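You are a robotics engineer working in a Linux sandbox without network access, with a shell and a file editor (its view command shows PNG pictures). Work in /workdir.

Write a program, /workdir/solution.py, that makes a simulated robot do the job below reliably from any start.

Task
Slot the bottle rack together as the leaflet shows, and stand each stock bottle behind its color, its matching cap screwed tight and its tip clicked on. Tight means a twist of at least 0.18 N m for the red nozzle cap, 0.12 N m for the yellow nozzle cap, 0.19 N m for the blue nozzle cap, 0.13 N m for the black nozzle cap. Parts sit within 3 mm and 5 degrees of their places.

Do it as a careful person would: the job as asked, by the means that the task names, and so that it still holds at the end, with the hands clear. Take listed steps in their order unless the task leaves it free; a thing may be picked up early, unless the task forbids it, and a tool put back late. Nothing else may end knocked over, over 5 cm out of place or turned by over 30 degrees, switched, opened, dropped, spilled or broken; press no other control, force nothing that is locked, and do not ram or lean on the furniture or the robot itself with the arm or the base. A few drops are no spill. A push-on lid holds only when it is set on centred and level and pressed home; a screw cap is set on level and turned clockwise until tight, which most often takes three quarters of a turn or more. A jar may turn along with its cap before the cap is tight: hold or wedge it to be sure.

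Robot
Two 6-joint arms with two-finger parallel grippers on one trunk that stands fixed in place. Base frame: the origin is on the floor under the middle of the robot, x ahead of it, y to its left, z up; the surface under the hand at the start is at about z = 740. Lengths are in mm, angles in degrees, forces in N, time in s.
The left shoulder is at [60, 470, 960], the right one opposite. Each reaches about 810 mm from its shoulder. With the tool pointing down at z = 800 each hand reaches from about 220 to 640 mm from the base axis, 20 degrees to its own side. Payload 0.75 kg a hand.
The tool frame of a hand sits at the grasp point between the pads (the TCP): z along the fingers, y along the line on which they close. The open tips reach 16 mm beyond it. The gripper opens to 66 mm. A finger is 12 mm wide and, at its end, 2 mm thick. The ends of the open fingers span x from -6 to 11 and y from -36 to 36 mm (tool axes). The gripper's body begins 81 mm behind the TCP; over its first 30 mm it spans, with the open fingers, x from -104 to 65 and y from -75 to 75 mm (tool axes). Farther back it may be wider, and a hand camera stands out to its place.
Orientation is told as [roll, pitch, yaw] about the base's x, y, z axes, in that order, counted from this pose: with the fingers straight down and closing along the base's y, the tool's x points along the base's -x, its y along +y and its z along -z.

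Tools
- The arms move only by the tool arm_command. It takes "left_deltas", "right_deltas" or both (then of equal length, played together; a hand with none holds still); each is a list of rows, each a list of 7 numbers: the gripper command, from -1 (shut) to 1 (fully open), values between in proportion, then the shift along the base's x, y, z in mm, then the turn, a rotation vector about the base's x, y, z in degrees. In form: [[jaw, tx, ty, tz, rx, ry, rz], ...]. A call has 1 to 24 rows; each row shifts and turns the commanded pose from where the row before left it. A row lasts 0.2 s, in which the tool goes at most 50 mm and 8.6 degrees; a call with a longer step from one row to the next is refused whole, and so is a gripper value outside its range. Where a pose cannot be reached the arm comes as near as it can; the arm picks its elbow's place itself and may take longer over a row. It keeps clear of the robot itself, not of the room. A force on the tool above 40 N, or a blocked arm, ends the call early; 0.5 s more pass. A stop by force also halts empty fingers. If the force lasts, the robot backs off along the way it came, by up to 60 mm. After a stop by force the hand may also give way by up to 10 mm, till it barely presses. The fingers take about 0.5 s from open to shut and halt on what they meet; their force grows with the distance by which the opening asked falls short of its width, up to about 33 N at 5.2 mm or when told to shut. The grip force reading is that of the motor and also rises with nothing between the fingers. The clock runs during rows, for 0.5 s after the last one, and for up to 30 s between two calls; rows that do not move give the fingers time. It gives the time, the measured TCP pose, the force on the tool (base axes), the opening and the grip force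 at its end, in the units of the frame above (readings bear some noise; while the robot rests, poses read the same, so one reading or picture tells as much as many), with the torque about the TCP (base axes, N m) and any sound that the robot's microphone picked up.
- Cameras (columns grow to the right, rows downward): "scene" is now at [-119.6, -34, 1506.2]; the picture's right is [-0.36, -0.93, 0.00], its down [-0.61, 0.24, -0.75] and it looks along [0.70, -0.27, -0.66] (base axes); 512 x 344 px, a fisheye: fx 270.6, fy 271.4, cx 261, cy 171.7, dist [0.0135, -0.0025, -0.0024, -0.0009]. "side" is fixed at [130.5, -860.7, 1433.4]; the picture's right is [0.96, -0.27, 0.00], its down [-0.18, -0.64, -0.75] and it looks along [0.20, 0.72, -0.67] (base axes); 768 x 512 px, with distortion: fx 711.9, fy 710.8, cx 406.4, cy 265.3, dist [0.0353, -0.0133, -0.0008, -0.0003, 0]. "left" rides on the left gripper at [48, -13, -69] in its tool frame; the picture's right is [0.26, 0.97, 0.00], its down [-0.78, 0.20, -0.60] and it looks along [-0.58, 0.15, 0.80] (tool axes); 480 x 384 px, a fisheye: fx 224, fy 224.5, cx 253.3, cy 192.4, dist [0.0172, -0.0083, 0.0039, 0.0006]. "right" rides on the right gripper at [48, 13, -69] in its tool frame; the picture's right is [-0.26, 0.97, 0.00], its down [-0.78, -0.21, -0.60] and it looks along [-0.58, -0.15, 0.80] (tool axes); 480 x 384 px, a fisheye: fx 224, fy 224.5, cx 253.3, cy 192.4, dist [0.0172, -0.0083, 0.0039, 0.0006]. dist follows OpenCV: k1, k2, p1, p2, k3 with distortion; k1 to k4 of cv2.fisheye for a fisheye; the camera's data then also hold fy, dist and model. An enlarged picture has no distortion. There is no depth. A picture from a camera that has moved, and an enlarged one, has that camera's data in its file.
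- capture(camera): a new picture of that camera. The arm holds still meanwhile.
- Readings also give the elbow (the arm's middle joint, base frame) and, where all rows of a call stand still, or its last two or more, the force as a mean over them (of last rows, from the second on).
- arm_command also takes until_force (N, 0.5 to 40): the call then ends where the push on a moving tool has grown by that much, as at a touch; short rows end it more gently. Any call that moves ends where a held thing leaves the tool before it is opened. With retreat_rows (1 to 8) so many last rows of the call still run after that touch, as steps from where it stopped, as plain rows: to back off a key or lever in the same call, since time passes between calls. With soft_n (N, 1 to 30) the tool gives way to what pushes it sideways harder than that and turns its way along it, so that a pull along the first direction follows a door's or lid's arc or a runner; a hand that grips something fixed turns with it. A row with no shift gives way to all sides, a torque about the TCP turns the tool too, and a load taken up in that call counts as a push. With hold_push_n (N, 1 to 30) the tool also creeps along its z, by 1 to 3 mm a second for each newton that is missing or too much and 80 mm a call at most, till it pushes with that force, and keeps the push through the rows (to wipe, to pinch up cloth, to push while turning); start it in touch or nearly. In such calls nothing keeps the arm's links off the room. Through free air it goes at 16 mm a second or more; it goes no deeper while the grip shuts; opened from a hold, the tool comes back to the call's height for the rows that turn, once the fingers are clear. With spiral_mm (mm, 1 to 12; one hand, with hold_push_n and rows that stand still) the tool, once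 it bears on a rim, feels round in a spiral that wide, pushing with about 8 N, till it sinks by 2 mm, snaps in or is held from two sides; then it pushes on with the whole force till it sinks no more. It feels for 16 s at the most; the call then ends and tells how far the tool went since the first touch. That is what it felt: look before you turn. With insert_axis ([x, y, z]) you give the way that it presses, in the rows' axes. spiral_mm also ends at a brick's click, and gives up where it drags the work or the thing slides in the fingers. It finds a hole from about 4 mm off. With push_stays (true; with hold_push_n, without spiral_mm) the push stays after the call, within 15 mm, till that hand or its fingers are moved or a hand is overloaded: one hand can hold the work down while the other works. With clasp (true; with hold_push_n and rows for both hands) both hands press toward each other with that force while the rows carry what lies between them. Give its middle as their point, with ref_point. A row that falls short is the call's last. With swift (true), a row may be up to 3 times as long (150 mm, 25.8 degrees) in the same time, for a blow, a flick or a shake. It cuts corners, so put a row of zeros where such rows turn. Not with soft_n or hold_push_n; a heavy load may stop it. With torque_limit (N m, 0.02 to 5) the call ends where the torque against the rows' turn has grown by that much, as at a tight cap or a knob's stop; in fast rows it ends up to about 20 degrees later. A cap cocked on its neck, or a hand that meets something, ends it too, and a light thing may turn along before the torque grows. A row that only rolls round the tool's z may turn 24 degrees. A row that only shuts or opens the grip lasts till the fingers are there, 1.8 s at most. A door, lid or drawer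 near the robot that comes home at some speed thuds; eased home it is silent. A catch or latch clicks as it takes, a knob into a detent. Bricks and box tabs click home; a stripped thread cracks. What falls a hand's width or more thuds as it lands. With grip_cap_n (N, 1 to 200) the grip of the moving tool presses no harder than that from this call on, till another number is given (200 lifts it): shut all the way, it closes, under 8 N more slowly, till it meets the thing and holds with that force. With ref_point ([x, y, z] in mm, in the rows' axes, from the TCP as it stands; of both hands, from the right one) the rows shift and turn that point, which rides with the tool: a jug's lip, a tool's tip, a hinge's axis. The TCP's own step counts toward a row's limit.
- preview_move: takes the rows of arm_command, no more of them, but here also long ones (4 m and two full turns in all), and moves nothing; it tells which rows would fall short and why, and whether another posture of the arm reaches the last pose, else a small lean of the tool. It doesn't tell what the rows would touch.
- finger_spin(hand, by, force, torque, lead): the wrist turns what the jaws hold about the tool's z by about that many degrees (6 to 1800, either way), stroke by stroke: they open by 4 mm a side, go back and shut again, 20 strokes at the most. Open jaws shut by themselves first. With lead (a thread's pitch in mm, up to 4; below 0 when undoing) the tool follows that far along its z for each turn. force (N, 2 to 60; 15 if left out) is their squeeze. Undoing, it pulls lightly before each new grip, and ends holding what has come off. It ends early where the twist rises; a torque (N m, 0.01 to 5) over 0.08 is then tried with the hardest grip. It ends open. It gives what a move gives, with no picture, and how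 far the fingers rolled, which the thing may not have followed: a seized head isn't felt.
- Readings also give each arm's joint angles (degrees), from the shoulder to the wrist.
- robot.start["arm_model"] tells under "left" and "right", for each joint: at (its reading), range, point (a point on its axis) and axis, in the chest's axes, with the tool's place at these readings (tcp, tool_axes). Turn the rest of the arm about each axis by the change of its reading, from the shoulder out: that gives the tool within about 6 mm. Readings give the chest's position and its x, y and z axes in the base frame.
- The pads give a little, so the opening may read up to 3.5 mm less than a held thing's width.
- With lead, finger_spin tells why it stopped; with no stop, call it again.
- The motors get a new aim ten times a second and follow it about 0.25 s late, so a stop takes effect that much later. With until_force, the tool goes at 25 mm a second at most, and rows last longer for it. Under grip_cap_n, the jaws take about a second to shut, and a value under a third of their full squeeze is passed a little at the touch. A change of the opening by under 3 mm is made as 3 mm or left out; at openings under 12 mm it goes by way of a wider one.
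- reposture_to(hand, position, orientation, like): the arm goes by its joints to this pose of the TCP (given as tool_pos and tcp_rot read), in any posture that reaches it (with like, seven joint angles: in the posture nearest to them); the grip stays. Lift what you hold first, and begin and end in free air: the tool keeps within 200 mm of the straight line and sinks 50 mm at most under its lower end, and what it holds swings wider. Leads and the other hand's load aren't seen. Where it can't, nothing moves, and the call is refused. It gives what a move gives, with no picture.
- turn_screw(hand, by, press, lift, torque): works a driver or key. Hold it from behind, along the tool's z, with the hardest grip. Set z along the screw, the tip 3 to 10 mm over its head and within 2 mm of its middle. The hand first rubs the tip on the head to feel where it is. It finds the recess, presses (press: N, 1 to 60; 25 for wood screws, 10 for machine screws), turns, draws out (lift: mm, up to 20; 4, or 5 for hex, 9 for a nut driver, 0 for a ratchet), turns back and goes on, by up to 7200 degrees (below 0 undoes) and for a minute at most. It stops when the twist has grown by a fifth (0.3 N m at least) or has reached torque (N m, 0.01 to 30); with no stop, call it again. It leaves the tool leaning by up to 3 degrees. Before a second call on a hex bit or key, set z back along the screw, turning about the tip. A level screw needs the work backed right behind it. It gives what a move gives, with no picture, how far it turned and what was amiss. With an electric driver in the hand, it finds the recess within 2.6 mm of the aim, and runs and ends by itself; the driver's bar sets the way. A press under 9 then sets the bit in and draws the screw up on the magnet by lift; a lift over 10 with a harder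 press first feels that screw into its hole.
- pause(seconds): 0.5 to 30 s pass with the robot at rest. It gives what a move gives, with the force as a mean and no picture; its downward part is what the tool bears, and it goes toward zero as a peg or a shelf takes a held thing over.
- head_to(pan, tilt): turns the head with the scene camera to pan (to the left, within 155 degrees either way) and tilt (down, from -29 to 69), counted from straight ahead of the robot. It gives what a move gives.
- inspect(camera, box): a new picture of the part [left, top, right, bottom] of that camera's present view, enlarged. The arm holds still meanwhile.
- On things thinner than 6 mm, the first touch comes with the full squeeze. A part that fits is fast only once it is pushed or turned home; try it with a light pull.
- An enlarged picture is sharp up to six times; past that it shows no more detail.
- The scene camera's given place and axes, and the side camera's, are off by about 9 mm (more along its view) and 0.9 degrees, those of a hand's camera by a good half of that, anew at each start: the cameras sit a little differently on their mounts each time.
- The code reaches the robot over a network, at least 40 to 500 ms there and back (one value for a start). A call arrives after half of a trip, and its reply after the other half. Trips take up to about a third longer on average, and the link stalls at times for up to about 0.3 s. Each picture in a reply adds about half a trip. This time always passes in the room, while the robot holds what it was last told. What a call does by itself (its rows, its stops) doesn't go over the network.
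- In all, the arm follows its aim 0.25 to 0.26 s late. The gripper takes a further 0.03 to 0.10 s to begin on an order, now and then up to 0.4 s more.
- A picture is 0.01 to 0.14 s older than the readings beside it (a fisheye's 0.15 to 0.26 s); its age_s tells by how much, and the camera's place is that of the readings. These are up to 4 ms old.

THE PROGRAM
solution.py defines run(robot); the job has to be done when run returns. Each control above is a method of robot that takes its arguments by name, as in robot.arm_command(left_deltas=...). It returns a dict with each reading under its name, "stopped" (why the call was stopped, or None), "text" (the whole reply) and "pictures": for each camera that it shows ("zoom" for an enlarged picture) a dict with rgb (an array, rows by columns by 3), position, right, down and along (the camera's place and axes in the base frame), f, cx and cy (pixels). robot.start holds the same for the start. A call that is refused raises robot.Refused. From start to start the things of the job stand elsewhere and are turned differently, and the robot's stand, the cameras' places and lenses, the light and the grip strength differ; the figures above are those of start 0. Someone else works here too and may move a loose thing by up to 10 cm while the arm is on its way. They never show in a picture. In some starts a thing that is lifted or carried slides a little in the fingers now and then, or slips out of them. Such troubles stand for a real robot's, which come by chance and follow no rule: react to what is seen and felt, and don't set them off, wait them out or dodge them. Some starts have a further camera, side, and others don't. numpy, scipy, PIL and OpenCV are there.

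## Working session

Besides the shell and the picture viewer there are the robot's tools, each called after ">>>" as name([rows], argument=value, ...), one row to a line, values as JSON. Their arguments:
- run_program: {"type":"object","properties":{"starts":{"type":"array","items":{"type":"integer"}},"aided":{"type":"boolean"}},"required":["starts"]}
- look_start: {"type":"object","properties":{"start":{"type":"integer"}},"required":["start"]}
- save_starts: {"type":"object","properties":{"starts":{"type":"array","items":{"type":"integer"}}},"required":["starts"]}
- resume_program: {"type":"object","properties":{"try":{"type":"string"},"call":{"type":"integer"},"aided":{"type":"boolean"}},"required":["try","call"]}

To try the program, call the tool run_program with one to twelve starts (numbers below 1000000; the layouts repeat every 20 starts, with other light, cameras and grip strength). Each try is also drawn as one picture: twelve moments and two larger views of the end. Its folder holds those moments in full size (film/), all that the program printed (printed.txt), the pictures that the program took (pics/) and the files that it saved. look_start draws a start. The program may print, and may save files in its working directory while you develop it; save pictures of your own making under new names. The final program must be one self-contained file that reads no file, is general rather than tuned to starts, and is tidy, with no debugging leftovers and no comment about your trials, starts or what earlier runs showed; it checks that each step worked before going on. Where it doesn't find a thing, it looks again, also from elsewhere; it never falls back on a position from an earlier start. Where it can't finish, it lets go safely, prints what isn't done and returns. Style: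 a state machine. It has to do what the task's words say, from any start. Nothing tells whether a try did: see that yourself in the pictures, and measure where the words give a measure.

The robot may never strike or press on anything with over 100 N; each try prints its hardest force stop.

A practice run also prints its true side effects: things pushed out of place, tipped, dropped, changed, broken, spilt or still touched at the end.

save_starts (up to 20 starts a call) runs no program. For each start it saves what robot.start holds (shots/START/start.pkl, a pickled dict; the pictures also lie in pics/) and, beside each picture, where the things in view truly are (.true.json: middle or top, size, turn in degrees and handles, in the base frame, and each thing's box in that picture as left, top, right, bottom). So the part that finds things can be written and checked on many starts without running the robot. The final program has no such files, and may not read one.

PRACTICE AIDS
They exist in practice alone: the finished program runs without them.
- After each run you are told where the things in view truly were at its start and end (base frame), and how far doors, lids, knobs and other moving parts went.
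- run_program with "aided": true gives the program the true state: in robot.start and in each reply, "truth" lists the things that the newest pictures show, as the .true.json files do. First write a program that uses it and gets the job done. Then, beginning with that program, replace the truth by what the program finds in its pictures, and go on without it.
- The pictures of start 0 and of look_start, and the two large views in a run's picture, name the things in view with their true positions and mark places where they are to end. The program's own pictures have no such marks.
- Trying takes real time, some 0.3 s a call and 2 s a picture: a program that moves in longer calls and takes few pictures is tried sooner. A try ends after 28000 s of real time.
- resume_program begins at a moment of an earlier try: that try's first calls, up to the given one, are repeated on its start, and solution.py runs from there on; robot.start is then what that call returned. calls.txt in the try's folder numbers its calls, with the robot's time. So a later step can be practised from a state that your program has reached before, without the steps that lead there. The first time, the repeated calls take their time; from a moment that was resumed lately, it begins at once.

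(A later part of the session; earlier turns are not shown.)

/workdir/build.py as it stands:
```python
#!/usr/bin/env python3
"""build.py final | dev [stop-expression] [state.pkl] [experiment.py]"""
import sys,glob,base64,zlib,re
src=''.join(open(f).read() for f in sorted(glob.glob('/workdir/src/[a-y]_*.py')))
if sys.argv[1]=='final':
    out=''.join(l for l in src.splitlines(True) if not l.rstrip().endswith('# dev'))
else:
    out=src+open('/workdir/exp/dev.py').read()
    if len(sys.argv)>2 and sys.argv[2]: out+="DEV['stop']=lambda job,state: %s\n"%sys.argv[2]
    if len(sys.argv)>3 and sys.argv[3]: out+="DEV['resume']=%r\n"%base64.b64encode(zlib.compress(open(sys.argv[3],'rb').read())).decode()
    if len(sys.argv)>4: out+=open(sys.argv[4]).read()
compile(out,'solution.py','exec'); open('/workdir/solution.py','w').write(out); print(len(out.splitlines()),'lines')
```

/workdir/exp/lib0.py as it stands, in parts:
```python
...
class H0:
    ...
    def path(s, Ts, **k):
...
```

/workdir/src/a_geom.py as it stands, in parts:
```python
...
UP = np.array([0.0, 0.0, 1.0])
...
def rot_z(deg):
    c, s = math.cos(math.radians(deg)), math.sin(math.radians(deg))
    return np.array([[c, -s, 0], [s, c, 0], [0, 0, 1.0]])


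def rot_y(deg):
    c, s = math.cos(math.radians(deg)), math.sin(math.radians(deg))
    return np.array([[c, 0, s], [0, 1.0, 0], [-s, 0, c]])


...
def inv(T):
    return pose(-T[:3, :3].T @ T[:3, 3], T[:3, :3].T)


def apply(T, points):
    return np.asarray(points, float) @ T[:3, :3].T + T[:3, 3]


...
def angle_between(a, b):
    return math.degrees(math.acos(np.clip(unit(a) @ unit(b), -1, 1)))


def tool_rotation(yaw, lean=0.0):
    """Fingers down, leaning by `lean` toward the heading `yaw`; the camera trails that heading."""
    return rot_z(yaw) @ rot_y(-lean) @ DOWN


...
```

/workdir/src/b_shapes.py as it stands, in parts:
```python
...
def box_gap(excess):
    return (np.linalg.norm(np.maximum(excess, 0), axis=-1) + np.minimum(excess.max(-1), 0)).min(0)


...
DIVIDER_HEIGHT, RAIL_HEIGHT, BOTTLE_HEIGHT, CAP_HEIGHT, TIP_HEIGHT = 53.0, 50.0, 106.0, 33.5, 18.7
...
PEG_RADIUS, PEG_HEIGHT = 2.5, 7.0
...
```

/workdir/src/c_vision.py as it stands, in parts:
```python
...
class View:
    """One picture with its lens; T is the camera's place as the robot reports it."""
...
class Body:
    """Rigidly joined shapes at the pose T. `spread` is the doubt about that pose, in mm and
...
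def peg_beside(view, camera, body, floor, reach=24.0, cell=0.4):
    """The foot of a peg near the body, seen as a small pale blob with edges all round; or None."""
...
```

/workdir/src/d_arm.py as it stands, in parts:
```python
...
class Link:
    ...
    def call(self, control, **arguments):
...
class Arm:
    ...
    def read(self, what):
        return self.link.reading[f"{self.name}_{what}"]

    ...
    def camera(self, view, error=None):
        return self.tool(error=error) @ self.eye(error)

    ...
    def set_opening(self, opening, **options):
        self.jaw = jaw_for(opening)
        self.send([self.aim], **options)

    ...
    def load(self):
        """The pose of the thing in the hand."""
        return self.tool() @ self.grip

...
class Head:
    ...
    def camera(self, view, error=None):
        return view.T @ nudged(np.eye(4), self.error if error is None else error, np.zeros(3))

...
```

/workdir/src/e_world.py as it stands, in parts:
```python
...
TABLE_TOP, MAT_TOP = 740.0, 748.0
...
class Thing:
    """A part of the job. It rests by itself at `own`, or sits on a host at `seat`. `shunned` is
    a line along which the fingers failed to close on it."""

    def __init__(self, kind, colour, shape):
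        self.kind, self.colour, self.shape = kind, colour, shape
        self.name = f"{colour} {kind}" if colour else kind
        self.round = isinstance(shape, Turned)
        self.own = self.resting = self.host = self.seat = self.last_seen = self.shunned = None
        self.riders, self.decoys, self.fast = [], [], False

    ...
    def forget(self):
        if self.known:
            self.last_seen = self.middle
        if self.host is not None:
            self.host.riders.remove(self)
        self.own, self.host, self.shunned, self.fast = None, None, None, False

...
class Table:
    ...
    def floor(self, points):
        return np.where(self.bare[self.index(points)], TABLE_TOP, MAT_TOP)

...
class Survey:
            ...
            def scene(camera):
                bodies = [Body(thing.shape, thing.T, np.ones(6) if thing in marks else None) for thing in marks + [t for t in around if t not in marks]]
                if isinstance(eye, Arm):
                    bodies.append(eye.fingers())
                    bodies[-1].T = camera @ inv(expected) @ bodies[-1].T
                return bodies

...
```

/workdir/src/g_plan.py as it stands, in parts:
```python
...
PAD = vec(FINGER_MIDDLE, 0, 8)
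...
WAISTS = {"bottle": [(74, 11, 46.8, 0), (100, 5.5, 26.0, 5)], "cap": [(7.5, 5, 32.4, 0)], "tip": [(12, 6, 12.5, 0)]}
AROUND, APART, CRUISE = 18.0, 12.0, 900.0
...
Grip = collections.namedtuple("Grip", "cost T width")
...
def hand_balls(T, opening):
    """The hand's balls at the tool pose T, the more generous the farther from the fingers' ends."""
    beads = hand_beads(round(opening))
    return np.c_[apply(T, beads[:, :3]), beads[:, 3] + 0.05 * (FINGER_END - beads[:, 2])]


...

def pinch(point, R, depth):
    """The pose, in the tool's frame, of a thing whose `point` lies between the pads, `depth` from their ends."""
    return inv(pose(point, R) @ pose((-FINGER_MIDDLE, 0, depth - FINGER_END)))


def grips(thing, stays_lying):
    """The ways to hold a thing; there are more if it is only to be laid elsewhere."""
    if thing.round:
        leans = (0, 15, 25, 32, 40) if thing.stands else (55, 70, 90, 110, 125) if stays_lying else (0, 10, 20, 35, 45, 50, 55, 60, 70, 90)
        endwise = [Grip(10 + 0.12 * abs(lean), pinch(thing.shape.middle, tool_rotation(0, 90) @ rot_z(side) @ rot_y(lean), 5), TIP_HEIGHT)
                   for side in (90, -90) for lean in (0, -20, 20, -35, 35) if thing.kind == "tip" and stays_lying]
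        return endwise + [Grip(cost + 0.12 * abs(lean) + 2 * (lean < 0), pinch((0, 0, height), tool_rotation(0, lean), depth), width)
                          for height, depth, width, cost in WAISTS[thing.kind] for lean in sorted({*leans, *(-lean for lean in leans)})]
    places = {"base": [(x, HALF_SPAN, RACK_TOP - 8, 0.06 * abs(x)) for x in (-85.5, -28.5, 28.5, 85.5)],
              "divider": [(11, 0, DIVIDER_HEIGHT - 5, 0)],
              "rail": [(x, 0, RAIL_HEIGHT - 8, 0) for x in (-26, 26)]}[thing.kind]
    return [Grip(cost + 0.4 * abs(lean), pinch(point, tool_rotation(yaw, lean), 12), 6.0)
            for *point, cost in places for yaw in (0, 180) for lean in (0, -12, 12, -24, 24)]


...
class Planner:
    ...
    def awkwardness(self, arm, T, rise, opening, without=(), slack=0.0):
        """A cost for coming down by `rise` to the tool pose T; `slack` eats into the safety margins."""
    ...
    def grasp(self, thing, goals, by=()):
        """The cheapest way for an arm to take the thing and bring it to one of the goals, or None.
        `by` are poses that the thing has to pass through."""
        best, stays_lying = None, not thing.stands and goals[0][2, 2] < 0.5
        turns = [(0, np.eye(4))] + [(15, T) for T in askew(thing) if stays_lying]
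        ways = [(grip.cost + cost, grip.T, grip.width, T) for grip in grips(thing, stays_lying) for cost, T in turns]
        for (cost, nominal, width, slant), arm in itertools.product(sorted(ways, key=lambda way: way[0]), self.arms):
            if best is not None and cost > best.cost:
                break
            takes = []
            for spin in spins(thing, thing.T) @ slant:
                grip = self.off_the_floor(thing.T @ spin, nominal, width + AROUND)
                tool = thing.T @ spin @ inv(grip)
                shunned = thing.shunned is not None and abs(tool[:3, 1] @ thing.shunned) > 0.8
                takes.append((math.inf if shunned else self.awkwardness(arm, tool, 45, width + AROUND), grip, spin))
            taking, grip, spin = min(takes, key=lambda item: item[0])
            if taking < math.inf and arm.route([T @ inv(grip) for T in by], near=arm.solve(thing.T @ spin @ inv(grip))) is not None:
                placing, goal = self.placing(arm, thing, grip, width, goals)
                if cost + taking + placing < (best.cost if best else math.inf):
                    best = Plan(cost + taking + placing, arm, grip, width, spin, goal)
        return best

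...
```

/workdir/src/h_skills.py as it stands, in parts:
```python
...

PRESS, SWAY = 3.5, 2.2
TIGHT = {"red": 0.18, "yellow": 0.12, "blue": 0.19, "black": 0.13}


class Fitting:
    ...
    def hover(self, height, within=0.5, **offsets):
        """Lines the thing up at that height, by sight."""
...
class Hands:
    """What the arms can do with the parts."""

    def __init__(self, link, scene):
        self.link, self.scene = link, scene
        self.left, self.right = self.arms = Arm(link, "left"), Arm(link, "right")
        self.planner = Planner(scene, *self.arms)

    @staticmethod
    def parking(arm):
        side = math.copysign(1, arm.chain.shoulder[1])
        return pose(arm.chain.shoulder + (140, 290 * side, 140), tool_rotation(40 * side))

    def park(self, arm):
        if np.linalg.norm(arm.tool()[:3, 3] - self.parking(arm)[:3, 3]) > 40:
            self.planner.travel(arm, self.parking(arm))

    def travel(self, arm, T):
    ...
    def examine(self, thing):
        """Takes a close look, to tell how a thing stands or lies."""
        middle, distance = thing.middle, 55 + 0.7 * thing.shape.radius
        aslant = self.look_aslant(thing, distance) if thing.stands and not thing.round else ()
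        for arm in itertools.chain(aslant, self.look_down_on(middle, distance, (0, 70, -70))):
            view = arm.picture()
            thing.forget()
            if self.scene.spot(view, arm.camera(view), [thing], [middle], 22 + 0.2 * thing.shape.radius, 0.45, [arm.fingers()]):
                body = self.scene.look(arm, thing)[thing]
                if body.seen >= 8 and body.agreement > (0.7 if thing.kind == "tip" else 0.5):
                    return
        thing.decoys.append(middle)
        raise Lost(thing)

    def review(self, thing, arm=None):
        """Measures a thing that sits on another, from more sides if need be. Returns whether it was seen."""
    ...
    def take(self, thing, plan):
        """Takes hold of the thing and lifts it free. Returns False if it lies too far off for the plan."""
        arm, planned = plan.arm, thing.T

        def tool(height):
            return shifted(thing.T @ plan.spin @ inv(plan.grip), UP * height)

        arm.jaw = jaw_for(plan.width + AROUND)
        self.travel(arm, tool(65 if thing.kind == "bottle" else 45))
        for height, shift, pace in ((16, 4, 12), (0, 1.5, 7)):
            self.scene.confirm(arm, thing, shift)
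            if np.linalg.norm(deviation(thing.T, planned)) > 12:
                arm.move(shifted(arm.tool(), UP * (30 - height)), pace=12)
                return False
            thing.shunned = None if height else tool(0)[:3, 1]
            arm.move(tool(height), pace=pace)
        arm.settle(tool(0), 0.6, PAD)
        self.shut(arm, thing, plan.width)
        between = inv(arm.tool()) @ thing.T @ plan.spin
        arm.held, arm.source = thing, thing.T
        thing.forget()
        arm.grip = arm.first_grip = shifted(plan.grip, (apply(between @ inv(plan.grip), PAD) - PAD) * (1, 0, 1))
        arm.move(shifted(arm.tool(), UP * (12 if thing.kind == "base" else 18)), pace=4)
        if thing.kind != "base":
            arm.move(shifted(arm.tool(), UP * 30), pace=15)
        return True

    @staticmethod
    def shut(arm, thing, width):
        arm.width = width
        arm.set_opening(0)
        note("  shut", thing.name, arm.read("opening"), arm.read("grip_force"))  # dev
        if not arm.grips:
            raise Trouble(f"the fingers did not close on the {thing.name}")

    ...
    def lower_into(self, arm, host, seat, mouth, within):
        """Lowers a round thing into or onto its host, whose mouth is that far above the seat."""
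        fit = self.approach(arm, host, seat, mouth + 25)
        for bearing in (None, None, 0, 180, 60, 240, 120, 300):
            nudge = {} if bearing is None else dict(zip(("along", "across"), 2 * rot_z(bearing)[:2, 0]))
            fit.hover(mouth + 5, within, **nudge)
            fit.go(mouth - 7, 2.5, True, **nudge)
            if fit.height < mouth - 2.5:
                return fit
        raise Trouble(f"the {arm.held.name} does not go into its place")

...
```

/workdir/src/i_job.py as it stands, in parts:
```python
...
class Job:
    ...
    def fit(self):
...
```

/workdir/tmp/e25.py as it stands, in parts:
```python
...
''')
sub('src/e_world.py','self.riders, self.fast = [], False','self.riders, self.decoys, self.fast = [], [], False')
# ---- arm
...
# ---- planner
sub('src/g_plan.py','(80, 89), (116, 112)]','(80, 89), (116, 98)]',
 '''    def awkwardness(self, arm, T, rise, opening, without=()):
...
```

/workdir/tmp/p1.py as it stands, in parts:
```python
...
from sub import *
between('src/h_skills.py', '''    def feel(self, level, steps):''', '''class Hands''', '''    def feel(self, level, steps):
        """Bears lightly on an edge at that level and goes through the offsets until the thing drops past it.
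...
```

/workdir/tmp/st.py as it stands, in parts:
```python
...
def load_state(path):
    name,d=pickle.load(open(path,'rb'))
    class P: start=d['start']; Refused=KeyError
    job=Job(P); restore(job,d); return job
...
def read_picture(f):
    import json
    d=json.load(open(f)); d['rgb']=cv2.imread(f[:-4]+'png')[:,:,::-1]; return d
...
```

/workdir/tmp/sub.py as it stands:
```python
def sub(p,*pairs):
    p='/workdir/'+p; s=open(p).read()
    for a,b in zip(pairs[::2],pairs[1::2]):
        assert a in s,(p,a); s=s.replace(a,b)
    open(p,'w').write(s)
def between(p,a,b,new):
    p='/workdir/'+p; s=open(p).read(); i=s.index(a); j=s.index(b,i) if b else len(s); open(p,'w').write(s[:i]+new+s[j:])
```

View /workdir/tmp/s.jpg

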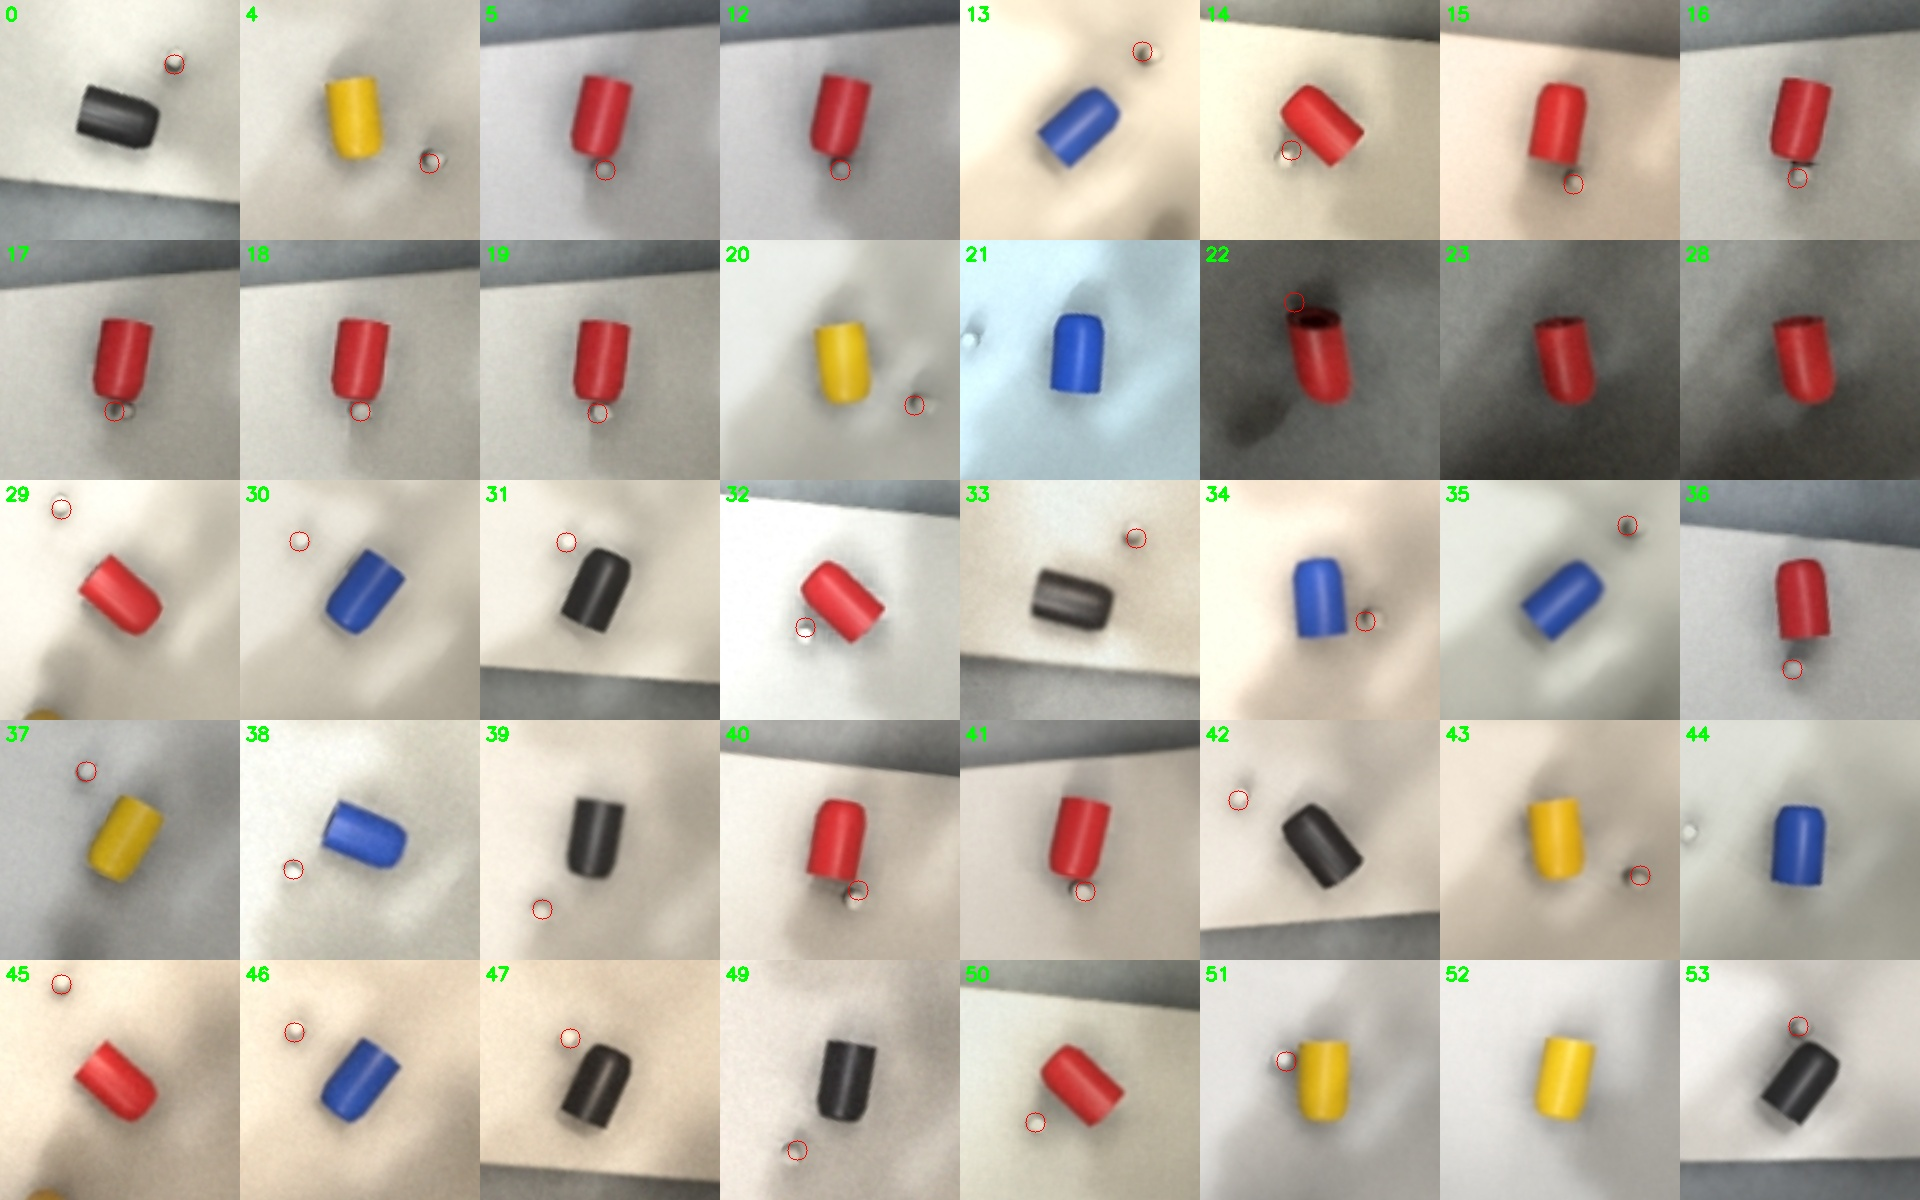

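```bash
cd /workdir && grep -n "def box_gap" -A6 src/*.py && python3 - <<'EOF'
import sys; sys.path.insert(0,'tmp')
from sub import sub
sub('src/e_world.py','''`shunned` is
    a line along which the fingers failed to close on it."""''','''`shunned` is
    a line along which the fingers failed to close on it, `peg` the foot of a peg that it lies beside."""''',
'''self.last_seen = self.shunned = None''','''self.last_seen = self.shunned = self.peg = None''',
'''self.own, self.host, self.shunned, self.fast = None, None, None, False''','''self.own = self.host = self.shunned = self.peg = None
        self.fast = False''')
sub('src/g_plan.py','''def pinch(point, R, depth):''','''def peg_gap(peg, T, width):
    """How near the fingers come to the peg while they close to that width at the tool pose T."""
    balls = np.vstack([hand_balls(T, width + more) for more in np.linspace(0, AROUND, 5)])
    beside, above = np.linalg.norm(balls[:, :2] - peg[:2], axis=1), balls[:, 2] - peg[2]
    return (box_gap(np.c_[beside - PEG_RADIUS, above - PEG_HEIGHT][None]) - balls[:, 3]).min()


def pinch(point, R, depth):''',
'''        endwise = [Grip(10 + 0.12 * abs(lean), pinch(thing.shape.middle, tool_rotation(0, 90) @ rot_z(side) @ rot_y(lean), 5), TIP_HEIGHT)
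                   for side in (90, -90) for lean in (0, -20, 20, -35, 35) if thing.kind == "tip" and stays_lying]
        return endwise + [Grip(cost + 0.12 * abs(lean) + 2 * (lean < 0), pinch((0, 0, height), tool_rotation(0, lean), depth), width)
                          for height, depth, width, cost in WAISTS[thing.kind] for lean in sorted({*leans, *(-lean for lean in leans)})]
''','''        waists, endwise = WAISTS[thing.kind], []
        if thing.kind == "tip" and stays_lying:
            waists = waists + [(6, 6, 12.5, 1)]
            endwise = [Grip(10 + 0.12 * abs(lean) + abs(aside), pinch(thing.shape.middle + (0, aside, 0), tool_rotation(0, 90) @ rot_z(side) @ rot_y(lean), 5), TIP_HEIGHT)
                       for side in (90, -90) for lean in (0, -20, 20, -35, 35) for aside in (0, 2.5, -2.5)]
        return endwise + [Grip(cost + 0.12 * abs(lean) + 2 * (lean < 0), pinch((0, 0, height), tool_rotation(0, lean), depth), width)
                          for height, depth, width, cost in waists for lean in sorted({*leans, *(-lean for lean in leans)})]
''',
'''                shunned = thing.shunned is not None and abs(tool[:3, 1] @ thing.shunned) > 0.8
                takes.append((math.inf if shunned else self.awkwardness(arm, tool, 45, width + AROUND), grip, spin))
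''','''                room = math.inf if thing.peg is None else peg_gap(thing.peg, tool, width)
                barred = (room < 2.5 and not stays_lying) or (thing.shunned is not None and abs(tool[:3, 1] @ thing.shunned) > 0.8)
                takes.append((math.inf if barred else self.awkwardness(arm, tool, 45, width + AROUND) + 1.5 * max(0, 5 - room) ** 2, grip, spin))
''')
sub('src/h_skills.py','''                if body.seen >= 8 and body.agreement > (0.7 if thing.kind == "tip" else 0.5):
                    return
''','''                if body.seen >= 8 and body.agreement > (0.7 if thing.kind == "tip" else 0.5):
                    if thing.kind == "tip" and not thing.stands and self.scene.table.floor(thing.middle) == MAT_TOP:
                        thing.peg = peg_beside(view, arm.camera(view), Body(thing.shape, thing.T), MAT_TOP)
                        note("  peg", thing.peg is not None and apply(inv(thing.T), thing.peg).round(1))  # dev
                    return
''',
'''        self.shut(arm, thing, plan.width)
''','''        if not thing.stands:
            self.shut(arm, thing, plan.width, GENTLY)
        self.shut(arm, thing, plan.width)
''',
'''    def shut(arm, thing, width):
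        arm.width = width
        arm.set_opening(0)
''','''    def shut(arm, thing, width, force=FIRMLY):
        arm.width = width
        arm.set_opening(0, grip_cap_n=force)
''',
'''PRESS, SWAY = 3.5, 2.2
''','''PRESS, SWAY = 3.5, 2.2
GENTLY, FIRMLY = 3, 200
''',
'''        for bearing in (None, None, 0, 180, 60, 240, 120, 300):
            nudge = {} if bearing is None else dict(zip(("along", "across"), 2 * rot_z(bearing)[:2, 0]))
            fit.hover(mouth + 5, within, **nudge)
''','''        for attempt, bearing in enumerate((None, None, 0, 180, 60, 240, 120, 300)):
            nudge = {} if bearing is None else dict(zip(("along", "across"), 2 * rot_z(bearing)[:2, 0]))
            try:
                fit.hover(mouth + 5, within, **nudge)
            except Lost as lost:
                if not (attempt and lost.thing.round):
                    raise
                note("  came along", lost.thing.name)  # dev
''',
'''        """Lowers a round thing into or onto its host, whose mouth is that far above the seat."""''',
'''        """Lowers a round thing into or onto its host, whose mouth is that far above the seat. A bottle that is out of
        place after a first try has caught in the thing and come up with it, so going down again seats both."""''')
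EOF
cat > tmp/pegplan.py <<'EOF'
exec(open('/workdir/tmp/st.py').read())
data=pickle.load(open('/workdir/tmp/pegs.pkl','rb'))
def note(*a): pass
for k in map(int,sys.argv[1:]):
    run,sc,name,f,cast,cam,tool,T,more=data[k]
    job=load_state(f'/workdir/runs/{run}/state_{sc:04d}.pkl')
    for t in job.scene.things: t.peg=None
    th=[t for t in job.scene.things if t.name==name][0]
    th.peg=peg_beside(View(read_picture(f),cast),cam,Body(th.shape,T),748.)
    def take(thing,plan):
        tool=thing.T@plan.spin@inv(plan.grip)
        print(k,run,name,'peg',None if th.peg is None else apply(inv(T),th.peg).round(1),'places',len(job.places),plan.arm.name,'cost',round(plan.cost,1),'w',plan.width,'lean',round(angle_between(tool[:3,2],-UP)),'gap',None if th.peg is None else round(peg_gap(th.peg,tool,plan.width),1),'pad',apply(inv(T)@tool,PAD).round(1),round(time.time()-t0,1),'s'); return False
    job.hands.take=take; t0=time.time()
    try: job.take()
    except Trouble as e: print(k,run,e)
EOF
export OMP_NUM_THREADS=1 OPENBLAS_NUM_THREADS=1; python3 tmp/pegplan.py 33 34 35 36 37 38 39 40 41 42 43 44 45 46 47 49 50 51 53
```

```text
src/b_shapes.py:56:def box_gap(excess):
src/b_shapes.py-57-    return (np.linalg.norm(np.maximum(excess, 0), axis=-1) + np.minimum(excess.max(-1), 0)).min(0)
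src/b_shapes.py-58-
src/b_shapes.py-59-
src/b_shapes.py-60-def box_planes(low, high):
src/b_shapes.py-61-    return [(*(-np.eye(3)[k]), -low[k]) for k in range(3)] + [(*np.eye(3)[k], high[k]) for k in range(3)]
src/b_shapes.py-62-
33 034_start200 black tip peg [  6.1 -18.2  18.6] places 8 right cost 21.5 w 12.5 lean 20 gap 3.7 pad [-5.1 -0.   6.7] 7.2 s
34 034_start204 blue tip peg [ 6.3 10.7  3.5] places 3 right cost 13.8 w 18.7 lean 0 gap 5.3 pad [-3.7 -2.5  9.4] 7.1 s
35 034_start206 blue tip peg [ 6.2 -2.8 34.4] places 0 right cost 16.8 w 12.5 lean 40 gap 7.7 pad [-5.1  0.  13.3] 0.2 s
36 034_start210 red tip peg [ 6.4 -3.5 -7.6] places 0 right cost 17.6 w 12.5 lean 40 gap 10.3 pad [-5.   0.  13.3] 0.1 s
37 034_start210 yellow tip peg [ 6.3 16.1 -1.1] places 0 right cost 18.5 w 12.5 lean 40 gap 3.6 pad [-5.  -0.  13.3] 0.2 s
38 034_start213 blue tip peg [  6.2 -12.9  22.3] places 6 right cost 17.8 w 18.7 lean 0 gap 4.0 pad [-3.8  0.   9.3] 6.8 s
39 034_start217 black tip peg [ 6.1 10.9 28.9] places 0 right cost 18.4 w 12.5 lean 20 gap 5.4 pad [-5.1 -0.  12.7] 0.2 s
40 041_start222 red tip peg [ 6.4  6.5 -2.1] places 0 right cost 13.7 w 12.5 lean 45 gap 4.7 pad [-4.8  0.  13.4] 0.2 s
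41 041_start223 red tip peg [ 6.4 -2.6 22.7] places 10 right cost 29.0 w 12.5 lean 25 gap 7.8 pad [-8.5 -0.5  6.7] 9.1 s
42 041_start223 black tip peg [ 6.2 -9.6 30. ] places 0 right cost 20.4 w 12.5 lean 0 gap 9.0 pad [-3.8  0.  12. ] 0.0 s
43 041_start225 yellow tip peg [  5.9 -18.7  20.7] places 10 right cost 12.7 w 18.7 lean 0 gap 8.6 pad [-4.1 -0.   9.4] 4.6 s
44 041_start231 blue tip peg None places 0 right cost 20.2 w 12.5 lean 40 gap None pad [-4.9  0.  13.3] 0.1 s
45 041_start236 red tip peg [  6.3  -7.9 -17.7] places 0 right cost 11.9 w 12.5 lean 40 gap 20.0 pad [-5.  -0.  13.3] 0.1 s
46 041_start236 blue tip peg [ 6.5 20.3 10.1] places 6 right cost 10.7 w 18.7 lean 0 gap 14.7 pad [-3.5 -0.   9.4] 6.7 s
47 041_start236 black tip peg [  6.3 -11.2  15.7] places 6 right cost 12.2 w 18.7 lean 0 gap 4.1 pad [-3.7  0.   9.3] 4.7 s
49 041_start237 black tip peg [ 6.3  7.6 28.6] places 0 right cost 18.4 w 12.5 lean 20 gap 5.2 pad [-4.9 -0.  12.7] 0.2 s
50 041_start238 red tip peg [  6.4 -15.3  10.3] places 7 right cost 15.2 w 18.7 lean 0 gap 10.7 pad [-3.6  0.   9.4] 4.2 s
51 041_start239 yellow tip peg [6.  8.4 4.6] places 8 right cost 15.4 w 18.7 lean 0 gap 4.9 pad [-4.  -2.5  9.3] 4.6 s
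53 041_start239 black tip peg [ 6.2 -8.4 20.1] places 7 right cost 15.2 w 12.5 lean 0 gap 4.3 pad [-3.8  0.   6. ] 5.2 s
```

```bash
cd /workdir && echo 'Thing.peg=None' >> exp/dev.py && ls runs/041_start236/state_098* runs/041_start239/state_094* runs/041_start238/state_082* runs/041_start220/state_038* && ./build.py dev "state.name=='CHOOSE' and job.scene.tips['black'].fast" runs/041_start236/state_0984.pkl
```

```text
runs/041_start220/state_0389.pkl
runs/041_start236/state_0983.pkl
runs/041_start236/state_0984.pkl
runs/041_start236/state_0987.pkl
runs/041_start238/state_0823.pkl
runs/041_start238/state_0824.pkl
runs/041_start238/state_0828.pkl
runs/041_start239/state_0942.pkl
runs/041_start239/state_0943.pkl
runs/041_start239/state_0946.pkl
2829 lines
```

>>> resume_program(try="041_start236", call=984, aided=true)

```text
start 236: the program ran to its end; ended at 1966 s after 96 calls; force stops 0; side effects: none; picture: runs/042_start236/film.png
truly, at the start (base frame, mm): bottle rack base middle [425.0, 158.0, 771.0], turned -141.0 degrees; labeled front rail middle [421.0, 511.0, 773.0], turned 0.0 degrees; slotted divider middle [345.0, 441.0, 774.0], turned -90.0 degrees; slotted divider middle [345.0, 386.0, 774.0], turned -90.0 degrees; slotted divider middle [345.0, 331.0, 774.0], turned -90.0 degrees; slotted divider middle [495.0, 415.0, 774.0], turned -90.0 degrees; slotted divider middle [495.0, 360.0, 774.0], turned -90.0 degrees; red stock bottle middle [564.0, -109.0, 801.0], turned -85.0 degrees; yellow stock bottle middle [479.0, -116.0, 801.0], turned -85.0 degrees; blue stock bottle middle [587.0, -193.0, 801.0], turned -146.0 degrees; black stock bottle middle [487.0, -215.0, 801.0], turned -85.0 degrees; red nozzle cap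 middle [386.0, -143.0, 765.0], turned -85.0 degrees; red nozzle tip middle [331.0, -244.0, 754.0], turned 40.0 degrees; yellow nozzle cap middle [400.0, -253.0, 765.0], turned -169.0 degrees; yellow nozzle tip middle [311.0, -209.0, 757.0], turned -85.0 degrees; blue nozzle cap middle [373.0, -71.0, 765.0], turned -61.0 degrees
truly, at the end (base frame, mm): bottle rack base middle [371.0, 120.0, 771.0], turned 174.0 degrees; labeled front rail middle [375.0, 149.0, 777.0], turned 174.0 degrees; slotted divider middle [315.0, 126.0, 775.0], turned 174.0 degrees; slotted divider middle [371.0, 121.0, 775.0], turned 174.0 degrees; slotted divider middle [428.0, 115.0, 775.0], turned 174.0 degrees; slotted divider middle [258.0, 132.0, 775.0], turned 174.0 degrees; slotted divider middle [485.0, 109.0, 775.0], turned 174.0 degrees; red stock bottle middle [458.0, 113.0, 805.0], turned 130.0 degrees; yellow stock bottle middle [400.0, 115.0, 805.0], turned -129.0 degrees; blue stock bottle middle [342.0, 123.0, 805.0], turned 66.0 degrees; black stock bottle middle [286.0, 128.0, 805.0], turned 114.0 degrees; red nozzle cap middle [458.0, 113.0, 864.0], turned -67.0 degrees; red nozzle tip middle [458.0, 113.0, 875.0], turned -107.0 degrees; yellow nozzle cap middle [400.0, 115.0, 864.0], turned 133.0 degrees; yellow nozzle tip middle [400.0, 115.0, 875.0], turned 67.0 degrees; blue nozzle cap middle [342.0, 123.0, 864.0], turned 94.0 degrees
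Trouble: the fingers did not close on the black tip
```

```bash
cd /workdir && cut -c1-210 runs/042_start236/log.txt | head -70; tail -100 runs/042_start236/calls.txt | head -30
```

```text
[984 0] STATE EXAMINE click the black tip on 
[986 1798] spot black tip [(0.83, [304.0, -70.0, 754.0], 0)]
[987 1798]   look black tip 1.00/29 [ 0.1  0.2  0.3  0.  -0.   0.2] [17]
[987 1798]   peg [  6.3 -12.4  17.3]
[987 1798] STATE TAKE click the black tip on 
[987 1798] plan black tip 6 right 11.8 18.7 [57. 39. 91.  1. 50. 35.] [55. 56. 58.  1. 65. 12.] 90
[989 1809]   look black tip 1.00/27 [-0.1 -0.   0.1 -0.  -0.  -0.1] [16]
[991 1811]   look black tip 0.82/34 [-0.2 -0.1  0.3 -0.  -0.  -0.2] [14]
[999 1823]   shut black tip 19.3 4.9
[1000 1825]   shut black tip 18.4 28.6
[1002 1829] STATE PUT_ASIDE click the black tip on 
[1003 1829]   look  | HELD 0.97/31 [-0.8  0.2 -0.1  0.1 -0.1 -0.1] [18, 18]
[1011 1842]   look black tip 1.00/27 [-0.8 -0.4 -0.  -0.  -0.   0.1] [16]
[1011 1842] STATE CHOOSE  
[1011 1842] STATE TAKE click the black tip on 
[1011 1842] plan black tip 0 right 18.5 12.5 [ 41.  38. 107.  66.  42.  56.] [ 82.  47.  65. -54.  51.  89.] 50
[1013 1847]   look black tip 0.97/29 [-0.7  0.3  0.1  0.   0.   0.7] [16]
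[1015 1849]   look black tip 0.89/38 [-0.1  0.1  0.2 -0.  -0.   0.1] [19]
[1022 1864]   shut black tip 16.4 11.9
[1022 1864] STATE RECOVER click the black tip on the fingers did not close on the black tip
[1025 1869] STATE CHOOSE  
[1025 1869] STATE TAKE click the black tip on 
[1025 1869] plan black tip 6 right 11.1 18.7 [57. 39. 91.  1. 50. 35.] [55. 56. 58.  1. 65. 12.] 90
[1027 1878]   look black tip 1.00/27 [-0.7  0.7 -0.1 -0.   0.   0.1] [16]
[1029 1881]   look black tip 0.83/36 [ 0.1 -0.  -0.  -0.  -0.  -0. ] [16]
[1032 1887]   shut black tip 18.8 4.1
[1033 1889]   shut black tip 18.2 28.2
[1035 1893] STATE PUT_ASIDE click the black tip on 
[1036 1893]   look  | HELD 0.96/28 [-0.6  0.   0.1 -0.  -0.1  0. ] [16, 14]
[1044 1905]   look black tip 1.00/25 [ 0.3 -0.8  0.1 -0.  -0.  -0.2] [15]
[1044 1905] STATE CHOOSE  
[1044 1905] STATE TAKE click the black tip on 
[1044 1905] plan black tip 0 right 17.0 12.5 [40. 59. 63. 44. 68. 67.] [ 82.  47.  65. -54.  51.  89.] 50
[1046 1910]   look black tip 0.96/27 [-0.2  0.4  0.2  0.   0.   0.1] [15]
[1048 1912]   look black tip 0.89/38 [-0.5  0.   0.5 -0.  -0.   0.1] [19]
[1056 1924]   shut black tip 12.4 3.3
[1057 1926]   shut black tip 11.8 31.3
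[1059 1930] STATE FIT click the black tip on 
[1061 1936]   look base 0.83/165 [ 0.8  0.1  0.4  0.2 -0.1 -0.2] | black bottle 0.96/24 [ 0.5 -0.1  0.7 -0.  -0.2 -0.2] | black cap 0.92/96 [ 0.1  0.2  0.8  0.1 -0.2 -0.2] | HELD 0.96/26 [-0.2 -0.1 -0.2  0.1 -1
[1062 1940]   go 22.0 [-2.3  2.1 23.   0.  -0.1  0.2] [-1.4, -5.5, 2.4]
[1063 1940]   look base 0.81/148 [-0.7  0.2  0.6  0.2 -0.1 -0. ] | black bottle 0.95/55 [-0.9 -0.3  0.9 -0.3 -0.1 -0. ] | black cap 0.87/103 [-1.   0.2  1.  -0.  -0.4 -0. ] | HELD 0.96/26 [-1.  -0.4  0.7  0.4 -
[1069 1949]   hover [ 0.2 -0.7 19.8 -0.1 -0.1  0.1]
[1070 1951]   go 8.0 [ 1.8 -0.4 11.1  0.2 -0.4 -0.2] [0.1, 1.5, 4.1]
[1071 1953]   go 2 [ 1.8  1.1  6.7  0.4 -0.5  0.2] [0.8, 4.3, 5.1]
[1072 1955]   press 4 [ 3.2 -0.4  5.2 -0.1 -0.9  0.1] [1.2, 0.3, 9.6]
[1073 1956]   press 8 [ 2.6 -0.6  3.5 -0.2 -0.9  0.2] [-0.4, 0.4, 10.8]
[1074 1958]    REPLY arm_command {'heard': 'snap'}
[1074 1958]    TEXT ['heard: snap']
[1074 1958]   press 12 [ 2.1 -2.1 -0.3 -0.8 -0.8  0.1] [-0.1, -1.3, 11.7]
[1078 1962]   look base 0.82/157 [ 0.1 -0.1  0.3  0.2 -0.   0.1] | black bottle 0.93/56 [-0.2 -0.7  0.6 -0.   0.   0.1] | black cap 0.95/78 [ 0.  -0.5  0.6 -0.  -0.2  0.1] | black tip 1.00/37 [ 0.  -0.4  1.3 -0
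[1079 1965] STATE CHECK click the black tip on 
[1080 1965]   look base 0.81/167 [ 0.4 -0.3 -0.1  0.1 -0.   0. ] | black bottle 0.84/20 [ 0.6 -0.   0.3  0.1 -0.   0. ] | black cap 0.93/71 [ 0.5  0.   0.3  0.2 -0.1  0. ] | black tip 0.91/33 [ 0.6 -0.4  0.5 -1
[1080 1965] check black tip [-0.2  0.2  0.9] 2.2
[1080 1965] STATE CHOOSE  
[1080 1965] END
981 1791.1 s arm_command
982 1791.5 s capture
983 1794.0 s arm_command
984 1794.4 s capture
985 1798.5 s arm_command
986 1798.9 s capture
987 1800.0 s capture
988 1808.6 s arm_command
989 1809.0 s capture
990 1811.2 s arm_command
991 1811.7 s capture
992 1813.9 s arm_command
993 1815.0 s arm_command
994 1816.2 s arm_command
995 1817.3 s arm_command
996 1818.5 s arm_command
997 1819.6 s arm_command
998 1820.8 s arm_command
999 1823.1 s arm_command
1000 1824.8 s arm_command
1001 1826.9 s arm_command
1002 1828.7 s arm_command
1003 1829.1 s capture
1004 1832.1 s arm_command
1005 1833.8 s arm_command
1006 1835.8 s arm_command
1007 1837.1 s arm_command
1008 1838.7 s arm_command
1009 1840.4 s arm_command
1010 1842.0 s arm_command
```

```bash
cd /workdir && python3 - <<'EOF'
import sys; sys.path.insert(0,'tmp')
from sub import sub,between
sub('src/h_skills.py','''        if not thing.stands:
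            self.shut(arm, thing, plan.width, GENTLY)
''','')
between('src/h_skills.py','''    @staticmethod
    def shut(''','''        note("  shut"''','''    def shut(self, arm, thing, width):
        """Closes on the thing; on one that lies gently at first, as it would shoot away if it were pinched amiss."""
        arm.width = width
        if not thing.stands:
            arm.set_opening(0, grip_cap_n=GENTLY)
            self.link.call("pause", seconds=2.0)
            note("  gently", arm.read("opening"), arm.read("grip_force"))  # dev
        if thing.stands or arm.grips:
            arm.set_opening(0, grip_cap_n=FIRMLY)
''')
EOF
./build.py dev "state.name=='CHOOSE' and job.scene.caps['red'].host is not None" runs/041_start220/state_0389.pkl
```

```text
2832 lines
```

>>> resume_program(try="041_start220", call=389, aided=true)

```text
start 220: the program ran to its end; ended at 714 s after 14 calls; force stops 0; side effects: none; picture: runs/043_start220/film.png
truly, at the start (base frame, mm): bottle rack base middle [397.0, -34.0, 771.0], turned -54.0 degrees; labeled front rail middle [409.0, 375.0, 773.0], turned 1.0 degrees; slotted divider middle [336.0, 303.0, 774.0], turned -89.0 degrees; slotted divider middle [337.0, 248.0, 774.0], turned -89.0 degrees; slotted divider middle [338.0, 193.0, 774.0], turned -89.0 degrees; slotted divider middle [486.0, 282.0, 774.0], turned -89.0 degrees; slotted divider middle [488.0, 227.0, 774.0], turned -89.0 degrees; red stock bottle middle [500.0, -289.0, 801.0], turned -85.0 degrees; yellow stock bottle middle [415.0, -297.0, 801.0], turned -85.0 degrees; blue stock bottle middle [509.0, -388.0, 801.0], turned -85.0 degrees; black stock bottle middle [422.0, -387.0, 801.0], turned 175.0 degrees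; red nozzle cap middle [322.0, -325.0, 765.0], turned -85.0 degrees; red nozzle tip middle [254.0, -452.0, 757.0], turned -85.0 degrees; yellow nozzle cap middle [333.0, -445.0, 765.0], turned -85.0 degrees; yellow nozzle tip middle [248.0, -392.0, 757.0], turned -85.0 degrees; blue nozzle cap middle [317.0, -265.0, 765.0], turned -85.0 degrees
truly, at the end (base frame, mm): bottle rack base middle [361.0, 88.0, 771.0], turned 179.0 degrees; labeled front rail middle [361.0, 117.0, 777.0], turned 179.0 degrees; slotted divider middle [304.0, 89.0, 775.0], turned 179.0 degrees; slotted divider middle [361.0, 88.0, 775.0], turned 179.0 degrees; slotted divider middle [418.0, 88.0, 775.0], turned 179.0 degrees; slotted divider middle [247.0, 89.0, 775.0], turned 179.0 degrees; slotted divider middle [475.0, 87.0, 775.0], turned 179.0 degrees; red stock bottle middle [449.0, 89.0, 805.0], turned 80.0 degrees; yellow stock bottle middle [390.0, 88.0, 805.0], turned 109.0 degrees; blue stock bottle middle [333.0, 91.0, 805.0], turned -54.0 degrees; black stock bottle middle [277.0, 91.0, 805.0], turned -108.0 degrees; red nozzle cap middle [449.0, 89.0, 869.0], turned 76.0 degrees; red nozzle tip middle [254.0, -452.0, 757.0], turned -85.0 degrees; yellow nozzle cap middle [333.0, -445.0, 765.0], turned -85.0 degrees; yellow nozzle tip middle [248.0, -392.0, 757.0], turned -85.0 degrees; blue nozzle cap middle [317.0, -265.0, 765.0], turned -85.0 degrees
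```

```bash
cd /workdir && cut -c1-210 runs/043_start220/log.txt | head -40; ./build.py dev "state.name=='CHOOSE' and all(t.fast for t in job.scene.tips.values())" runs/041_start239/state_0943.pkl
```

```text
[389 0] STATE FIT set the red cap on 
[392 698]   look base 0.79/123 [ 0.6 -0.1  0.3 -0.1 -0.1 -0.1] | red bottle 0.81/121 [ 0.6 -0.2  0.6 -0.4 -0.2 -0.1] | HELD 0.80/129 [-0.5 -0.  -0.2  0.3 -1.3 -0.2] [150, 157]
[392 698]   BIAS cap [ 0.6 -0.   0.3] [ 0.5 -0.  -0.1]
[393 701]   go 14.0 [-1.2 -1.1 10.6 -0.2  0.5  0. ] [-7.8, -11.1, 0.4]
[394 701]   look base 0.75/154 [-0.3  0.1  0.3 -0.  -0.  -0. ] | red bottle 0.71/83 [-0.9 -0.7  0.4 -1.   0.2 -0. ] | HELD 0.72/130 [-0.3 -0.  -0.5  0.3 -1.3 -0.2] [121, 125]
[394 701]   BIAS cap [ 0.6 -0.1  0.6] [ 0.4 -0.4  0.1]
[395 703]   hover [-0.2 -0.2 12.4 -0.  -0.5 -0. ]
[396 705]   go 0.0 [ 0.8 -0.2  1.8 -0.2 -0.2 -0. ] [-3.4, -3.2, 2.1]
[397 707]   go -2.5 [ 1.9  0.2  1.5 -0.3 -0.8  0.1] [4.4, 7.7, 6.9]
[401 711]   look base 0.81/132 [-0.2  0.4  0.4 -0.  -0.  -0.1] | red bottle 0.77/67 [ 0.1 -0.1  0.7 -0.9  0.4 -0.1] | red cap 0.87/135 [ 1.   1.5  1.   0.4 -0.4 -0.1] [143]
[402 714] STATE CHECK set the red cap on 
[403 714]   look base 0.87/97 [-0.1 -0.1  0.4 -0.1 -0.1  0. ] | red bottle 0.75/45 [ 0.5  0.5  1.1 -0.5 -0.   0. ] | red cap 0.91/116 [ 0.4  1.5  0.5 -1.4  0.9  0. ] [120]
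[403 714] check red cap [-0.1 -0.3 -0.2] 0.4
[403 714] STATE CHOOSE  
[403 714] END
2832 lines
```

>>> resume_program(try="041_start239", call=943, aided=true)

```text
start 239: the program ran to its end; ended at 1623 s after 158 calls; force stops 0; side effects: none; picture: runs/044_start239/film.png
truly, at the start (base frame, mm): bottle rack base middle [478.0, 159.0, 771.0], turned -73.0 degrees; labeled front rail middle [428.0, 566.0, 773.0], turned 5.0 degrees; slotted divider middle [360.0, 489.0, 774.0], turned -85.0 degrees; slotted divider middle [365.0, 434.0, 774.0], turned -85.0 degrees; slotted divider middle [370.0, 379.0, 774.0], turned -85.0 degrees; slotted divider middle [511.0, 478.0, 774.0], turned -85.0 degrees; slotted divider middle [517.0, 423.0, 774.0], turned -85.0 degrees; red stock bottle middle [543.0, -166.0, 801.0], turned -91.0 degrees; yellow stock bottle middle [458.0, -164.0, 801.0], turned -91.0 degrees; blue stock bottle middle [541.0, -266.0, 801.0], turned -91.0 degrees; black stock bottle middle [456.0, -264.0, 801.0], turned -91.0 degrees; red nozzle cap middle [368.0, -165.0, 765.0], turned 59.0 degrees; red nozzle tip middle [281.0, -301.0, 757.0], turned -91.0 degrees; yellow nozzle cap middle [361.0, -302.0, 765.0], turned -91.0 degrees; yellow nozzle tip middle [291.0, -235.0, 754.0], turned 87.0 degrees; blue nozzle cap middle [374.0, -106.0, 765.0], turned 33.0 degrees
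truly, at the end (base frame, mm): bottle rack base middle [365.0, 126.0, 771.0], turned 173.0 degrees; labeled front rail middle [368.0, 155.0, 777.0], turned 173.0 degrees; slotted divider middle [308.0, 133.0, 775.0], turned 173.0 degrees; slotted divider middle [365.0, 127.0, 775.0], turned 173.0 degrees; slotted divider middle [479.0, 114.0, 775.0], turned 173.0 degrees; slotted divider middle [252.0, 140.0, 775.0], turned 173.0 degrees; slotted divider middle [422.0, 120.0, 775.0], turned 173.0 degrees; red stock bottle middle [449.0, 117.0, 805.0], turned 156.0 degrees; yellow stock bottle middle [396.0, 124.0, 805.0], turned 114.0 degrees; blue stock bottle middle [335.0, 131.0, 805.0], turned 61.0 degrees; black stock bottle middle [280.0, 134.0, 805.0], turned -11.0 degrees; red nozzle cap middle [449.0, 117.0, 864.0], turned 83.0 degrees; red nozzle tip middle [449.0, 117.0, 875.0], turned 125.0 degrees; yellow nozzle cap middle [396.0, 124.0, 864.0], turned 32.0 degrees; yellow nozzle tip middle [395.0, 124.0, 875.0], turned -118.0 degrees; blue nozzle cap middle [335.0, 131.0, 864.0], turned -146.0 degrees
```

```bash
cd /workdir && grep -v " look \| go \|BIAS\|press\|TEXT" runs/044_start239/log.txt | cut -c1-180 | head -70
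```

```text
[943 0] STATE EXAMINE click the yellow tip on 
[945 1379] spot yellow tip [(0.87, [291.0, -245.0, 754.0], 0)]
[946 1379]   peg [ 6.1 10.5  4.3]
[946 1379] STATE TAKE click the yellow tip on 
[946 1379] plan yellow tip 8 right 13.4 18.7 [ 46.  22. 125.  -2.  32.  45.] [56. 56. 58. -1. 65. 10.] 90
[957 1399]   gently 18.7 4.1
[958 1400]   shut yellow tip 18.2 29.0
[960 1403] STATE PUT_ASIDE click the yellow tip on 
[969 1414] STATE CHOOSE  
[969 1414] STATE TAKE click the yellow tip on 
[969 1414] plan yellow tip 0 left 16.9 12.5 [58. 48. 77. -6. 37. 18.] [ 67.  56.  60. -57. 107. -54.] 70
[985 1444]   gently 12.5 3.5
[986 1445]   shut yellow tip 11.8 30.6
[988 1448] STATE FIT click the yellow tip on 
[998 1465]   hover [-0.3 -0.3 19.5 -0.1 -0.   0.1]
[1004 1474]    REPLY arm_command {'heard': 'snap'}
[1009 1480] STATE CHECK click the yellow tip on 
[1010 1480] check yellow tip [-0.1  0.3  0.7] 3.0
[1010 1480] STATE CHOOSE  
[1010 1480] STATE EXAMINE click the blue tip on 
[1014 1493] spot blue tip [(0.83, [282.0, -181.0, 748.0], 1)]
[1015 1493] STATE TAKE click the blue tip on 
[1015 1493] plan blue tip 0 right 8.3 12.5 [  45.   41.   94.   14.   73. -159.] [66. 47. 56.  1. 44. -5.] 32
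[1023 1506]   shut blue tip 11.5 33.2
[1025 1509] STATE FIT click the blue tip on 
[1036 1527]   hover [ 1.4  0.6 23.8 -0.1  0.5  0.1]
[1040 1533]    REPLY arm_command {'heard': 'snap'}
[1045 1539] STATE CHECK click the blue tip on 
[1046 1539] check blue tip [0.1 0.1 0.5] 2.3
[1046 1539] STATE CHOOSE  
[1046 1539] STATE EXAMINE click the black tip on 
[1048 1543] spot black tip [(0.83, [278.0, -99.0, 754.0], 0)]
[1049 1543]   peg [  6.1 -11.9  19. ]
[1049 1543] STATE TAKE click the black tip on 
[1049 1543] plan black tip 7 right 13.4 18.7 [ 59.  34. 100.  -2.  44.  22.] [56. 57. 56. -1. 65. 10.] 90
[1056 1560]   gently 19.0 3.7
[1057 1562]   shut black tip 18.5 28.8
[1059 1565] STATE PUT_ASIDE click the black tip on 
[1068 1575] STATE CHOOSE  
[1068 1575] STATE TAKE click the black tip on 
[1068 1575] plan black tip 0 right 16.7 12.5 [42. 58. 64. 42. 66. 66.] [ 59.  47.  65.  54.  48. -85.] 50
[1077 1590]   gently 12.2 3.3
[1078 1591]   shut black tip 11.5 33.2
[1080 1594] STATE FIT click the black tip on 
[1091 1611]   hover [ 0.5  0.4 20.1  0.3  0.5  0.1]
[1095 1616]    REPLY arm_command {'heard': 'snap'}
[1100 1622] STATE CHECK click the black tip on 
[1101 1622] check black tip [0.1 0.4 0.3] 0.9
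[1101 1622] STATE CHOOSE  
[1101 1622] END
```

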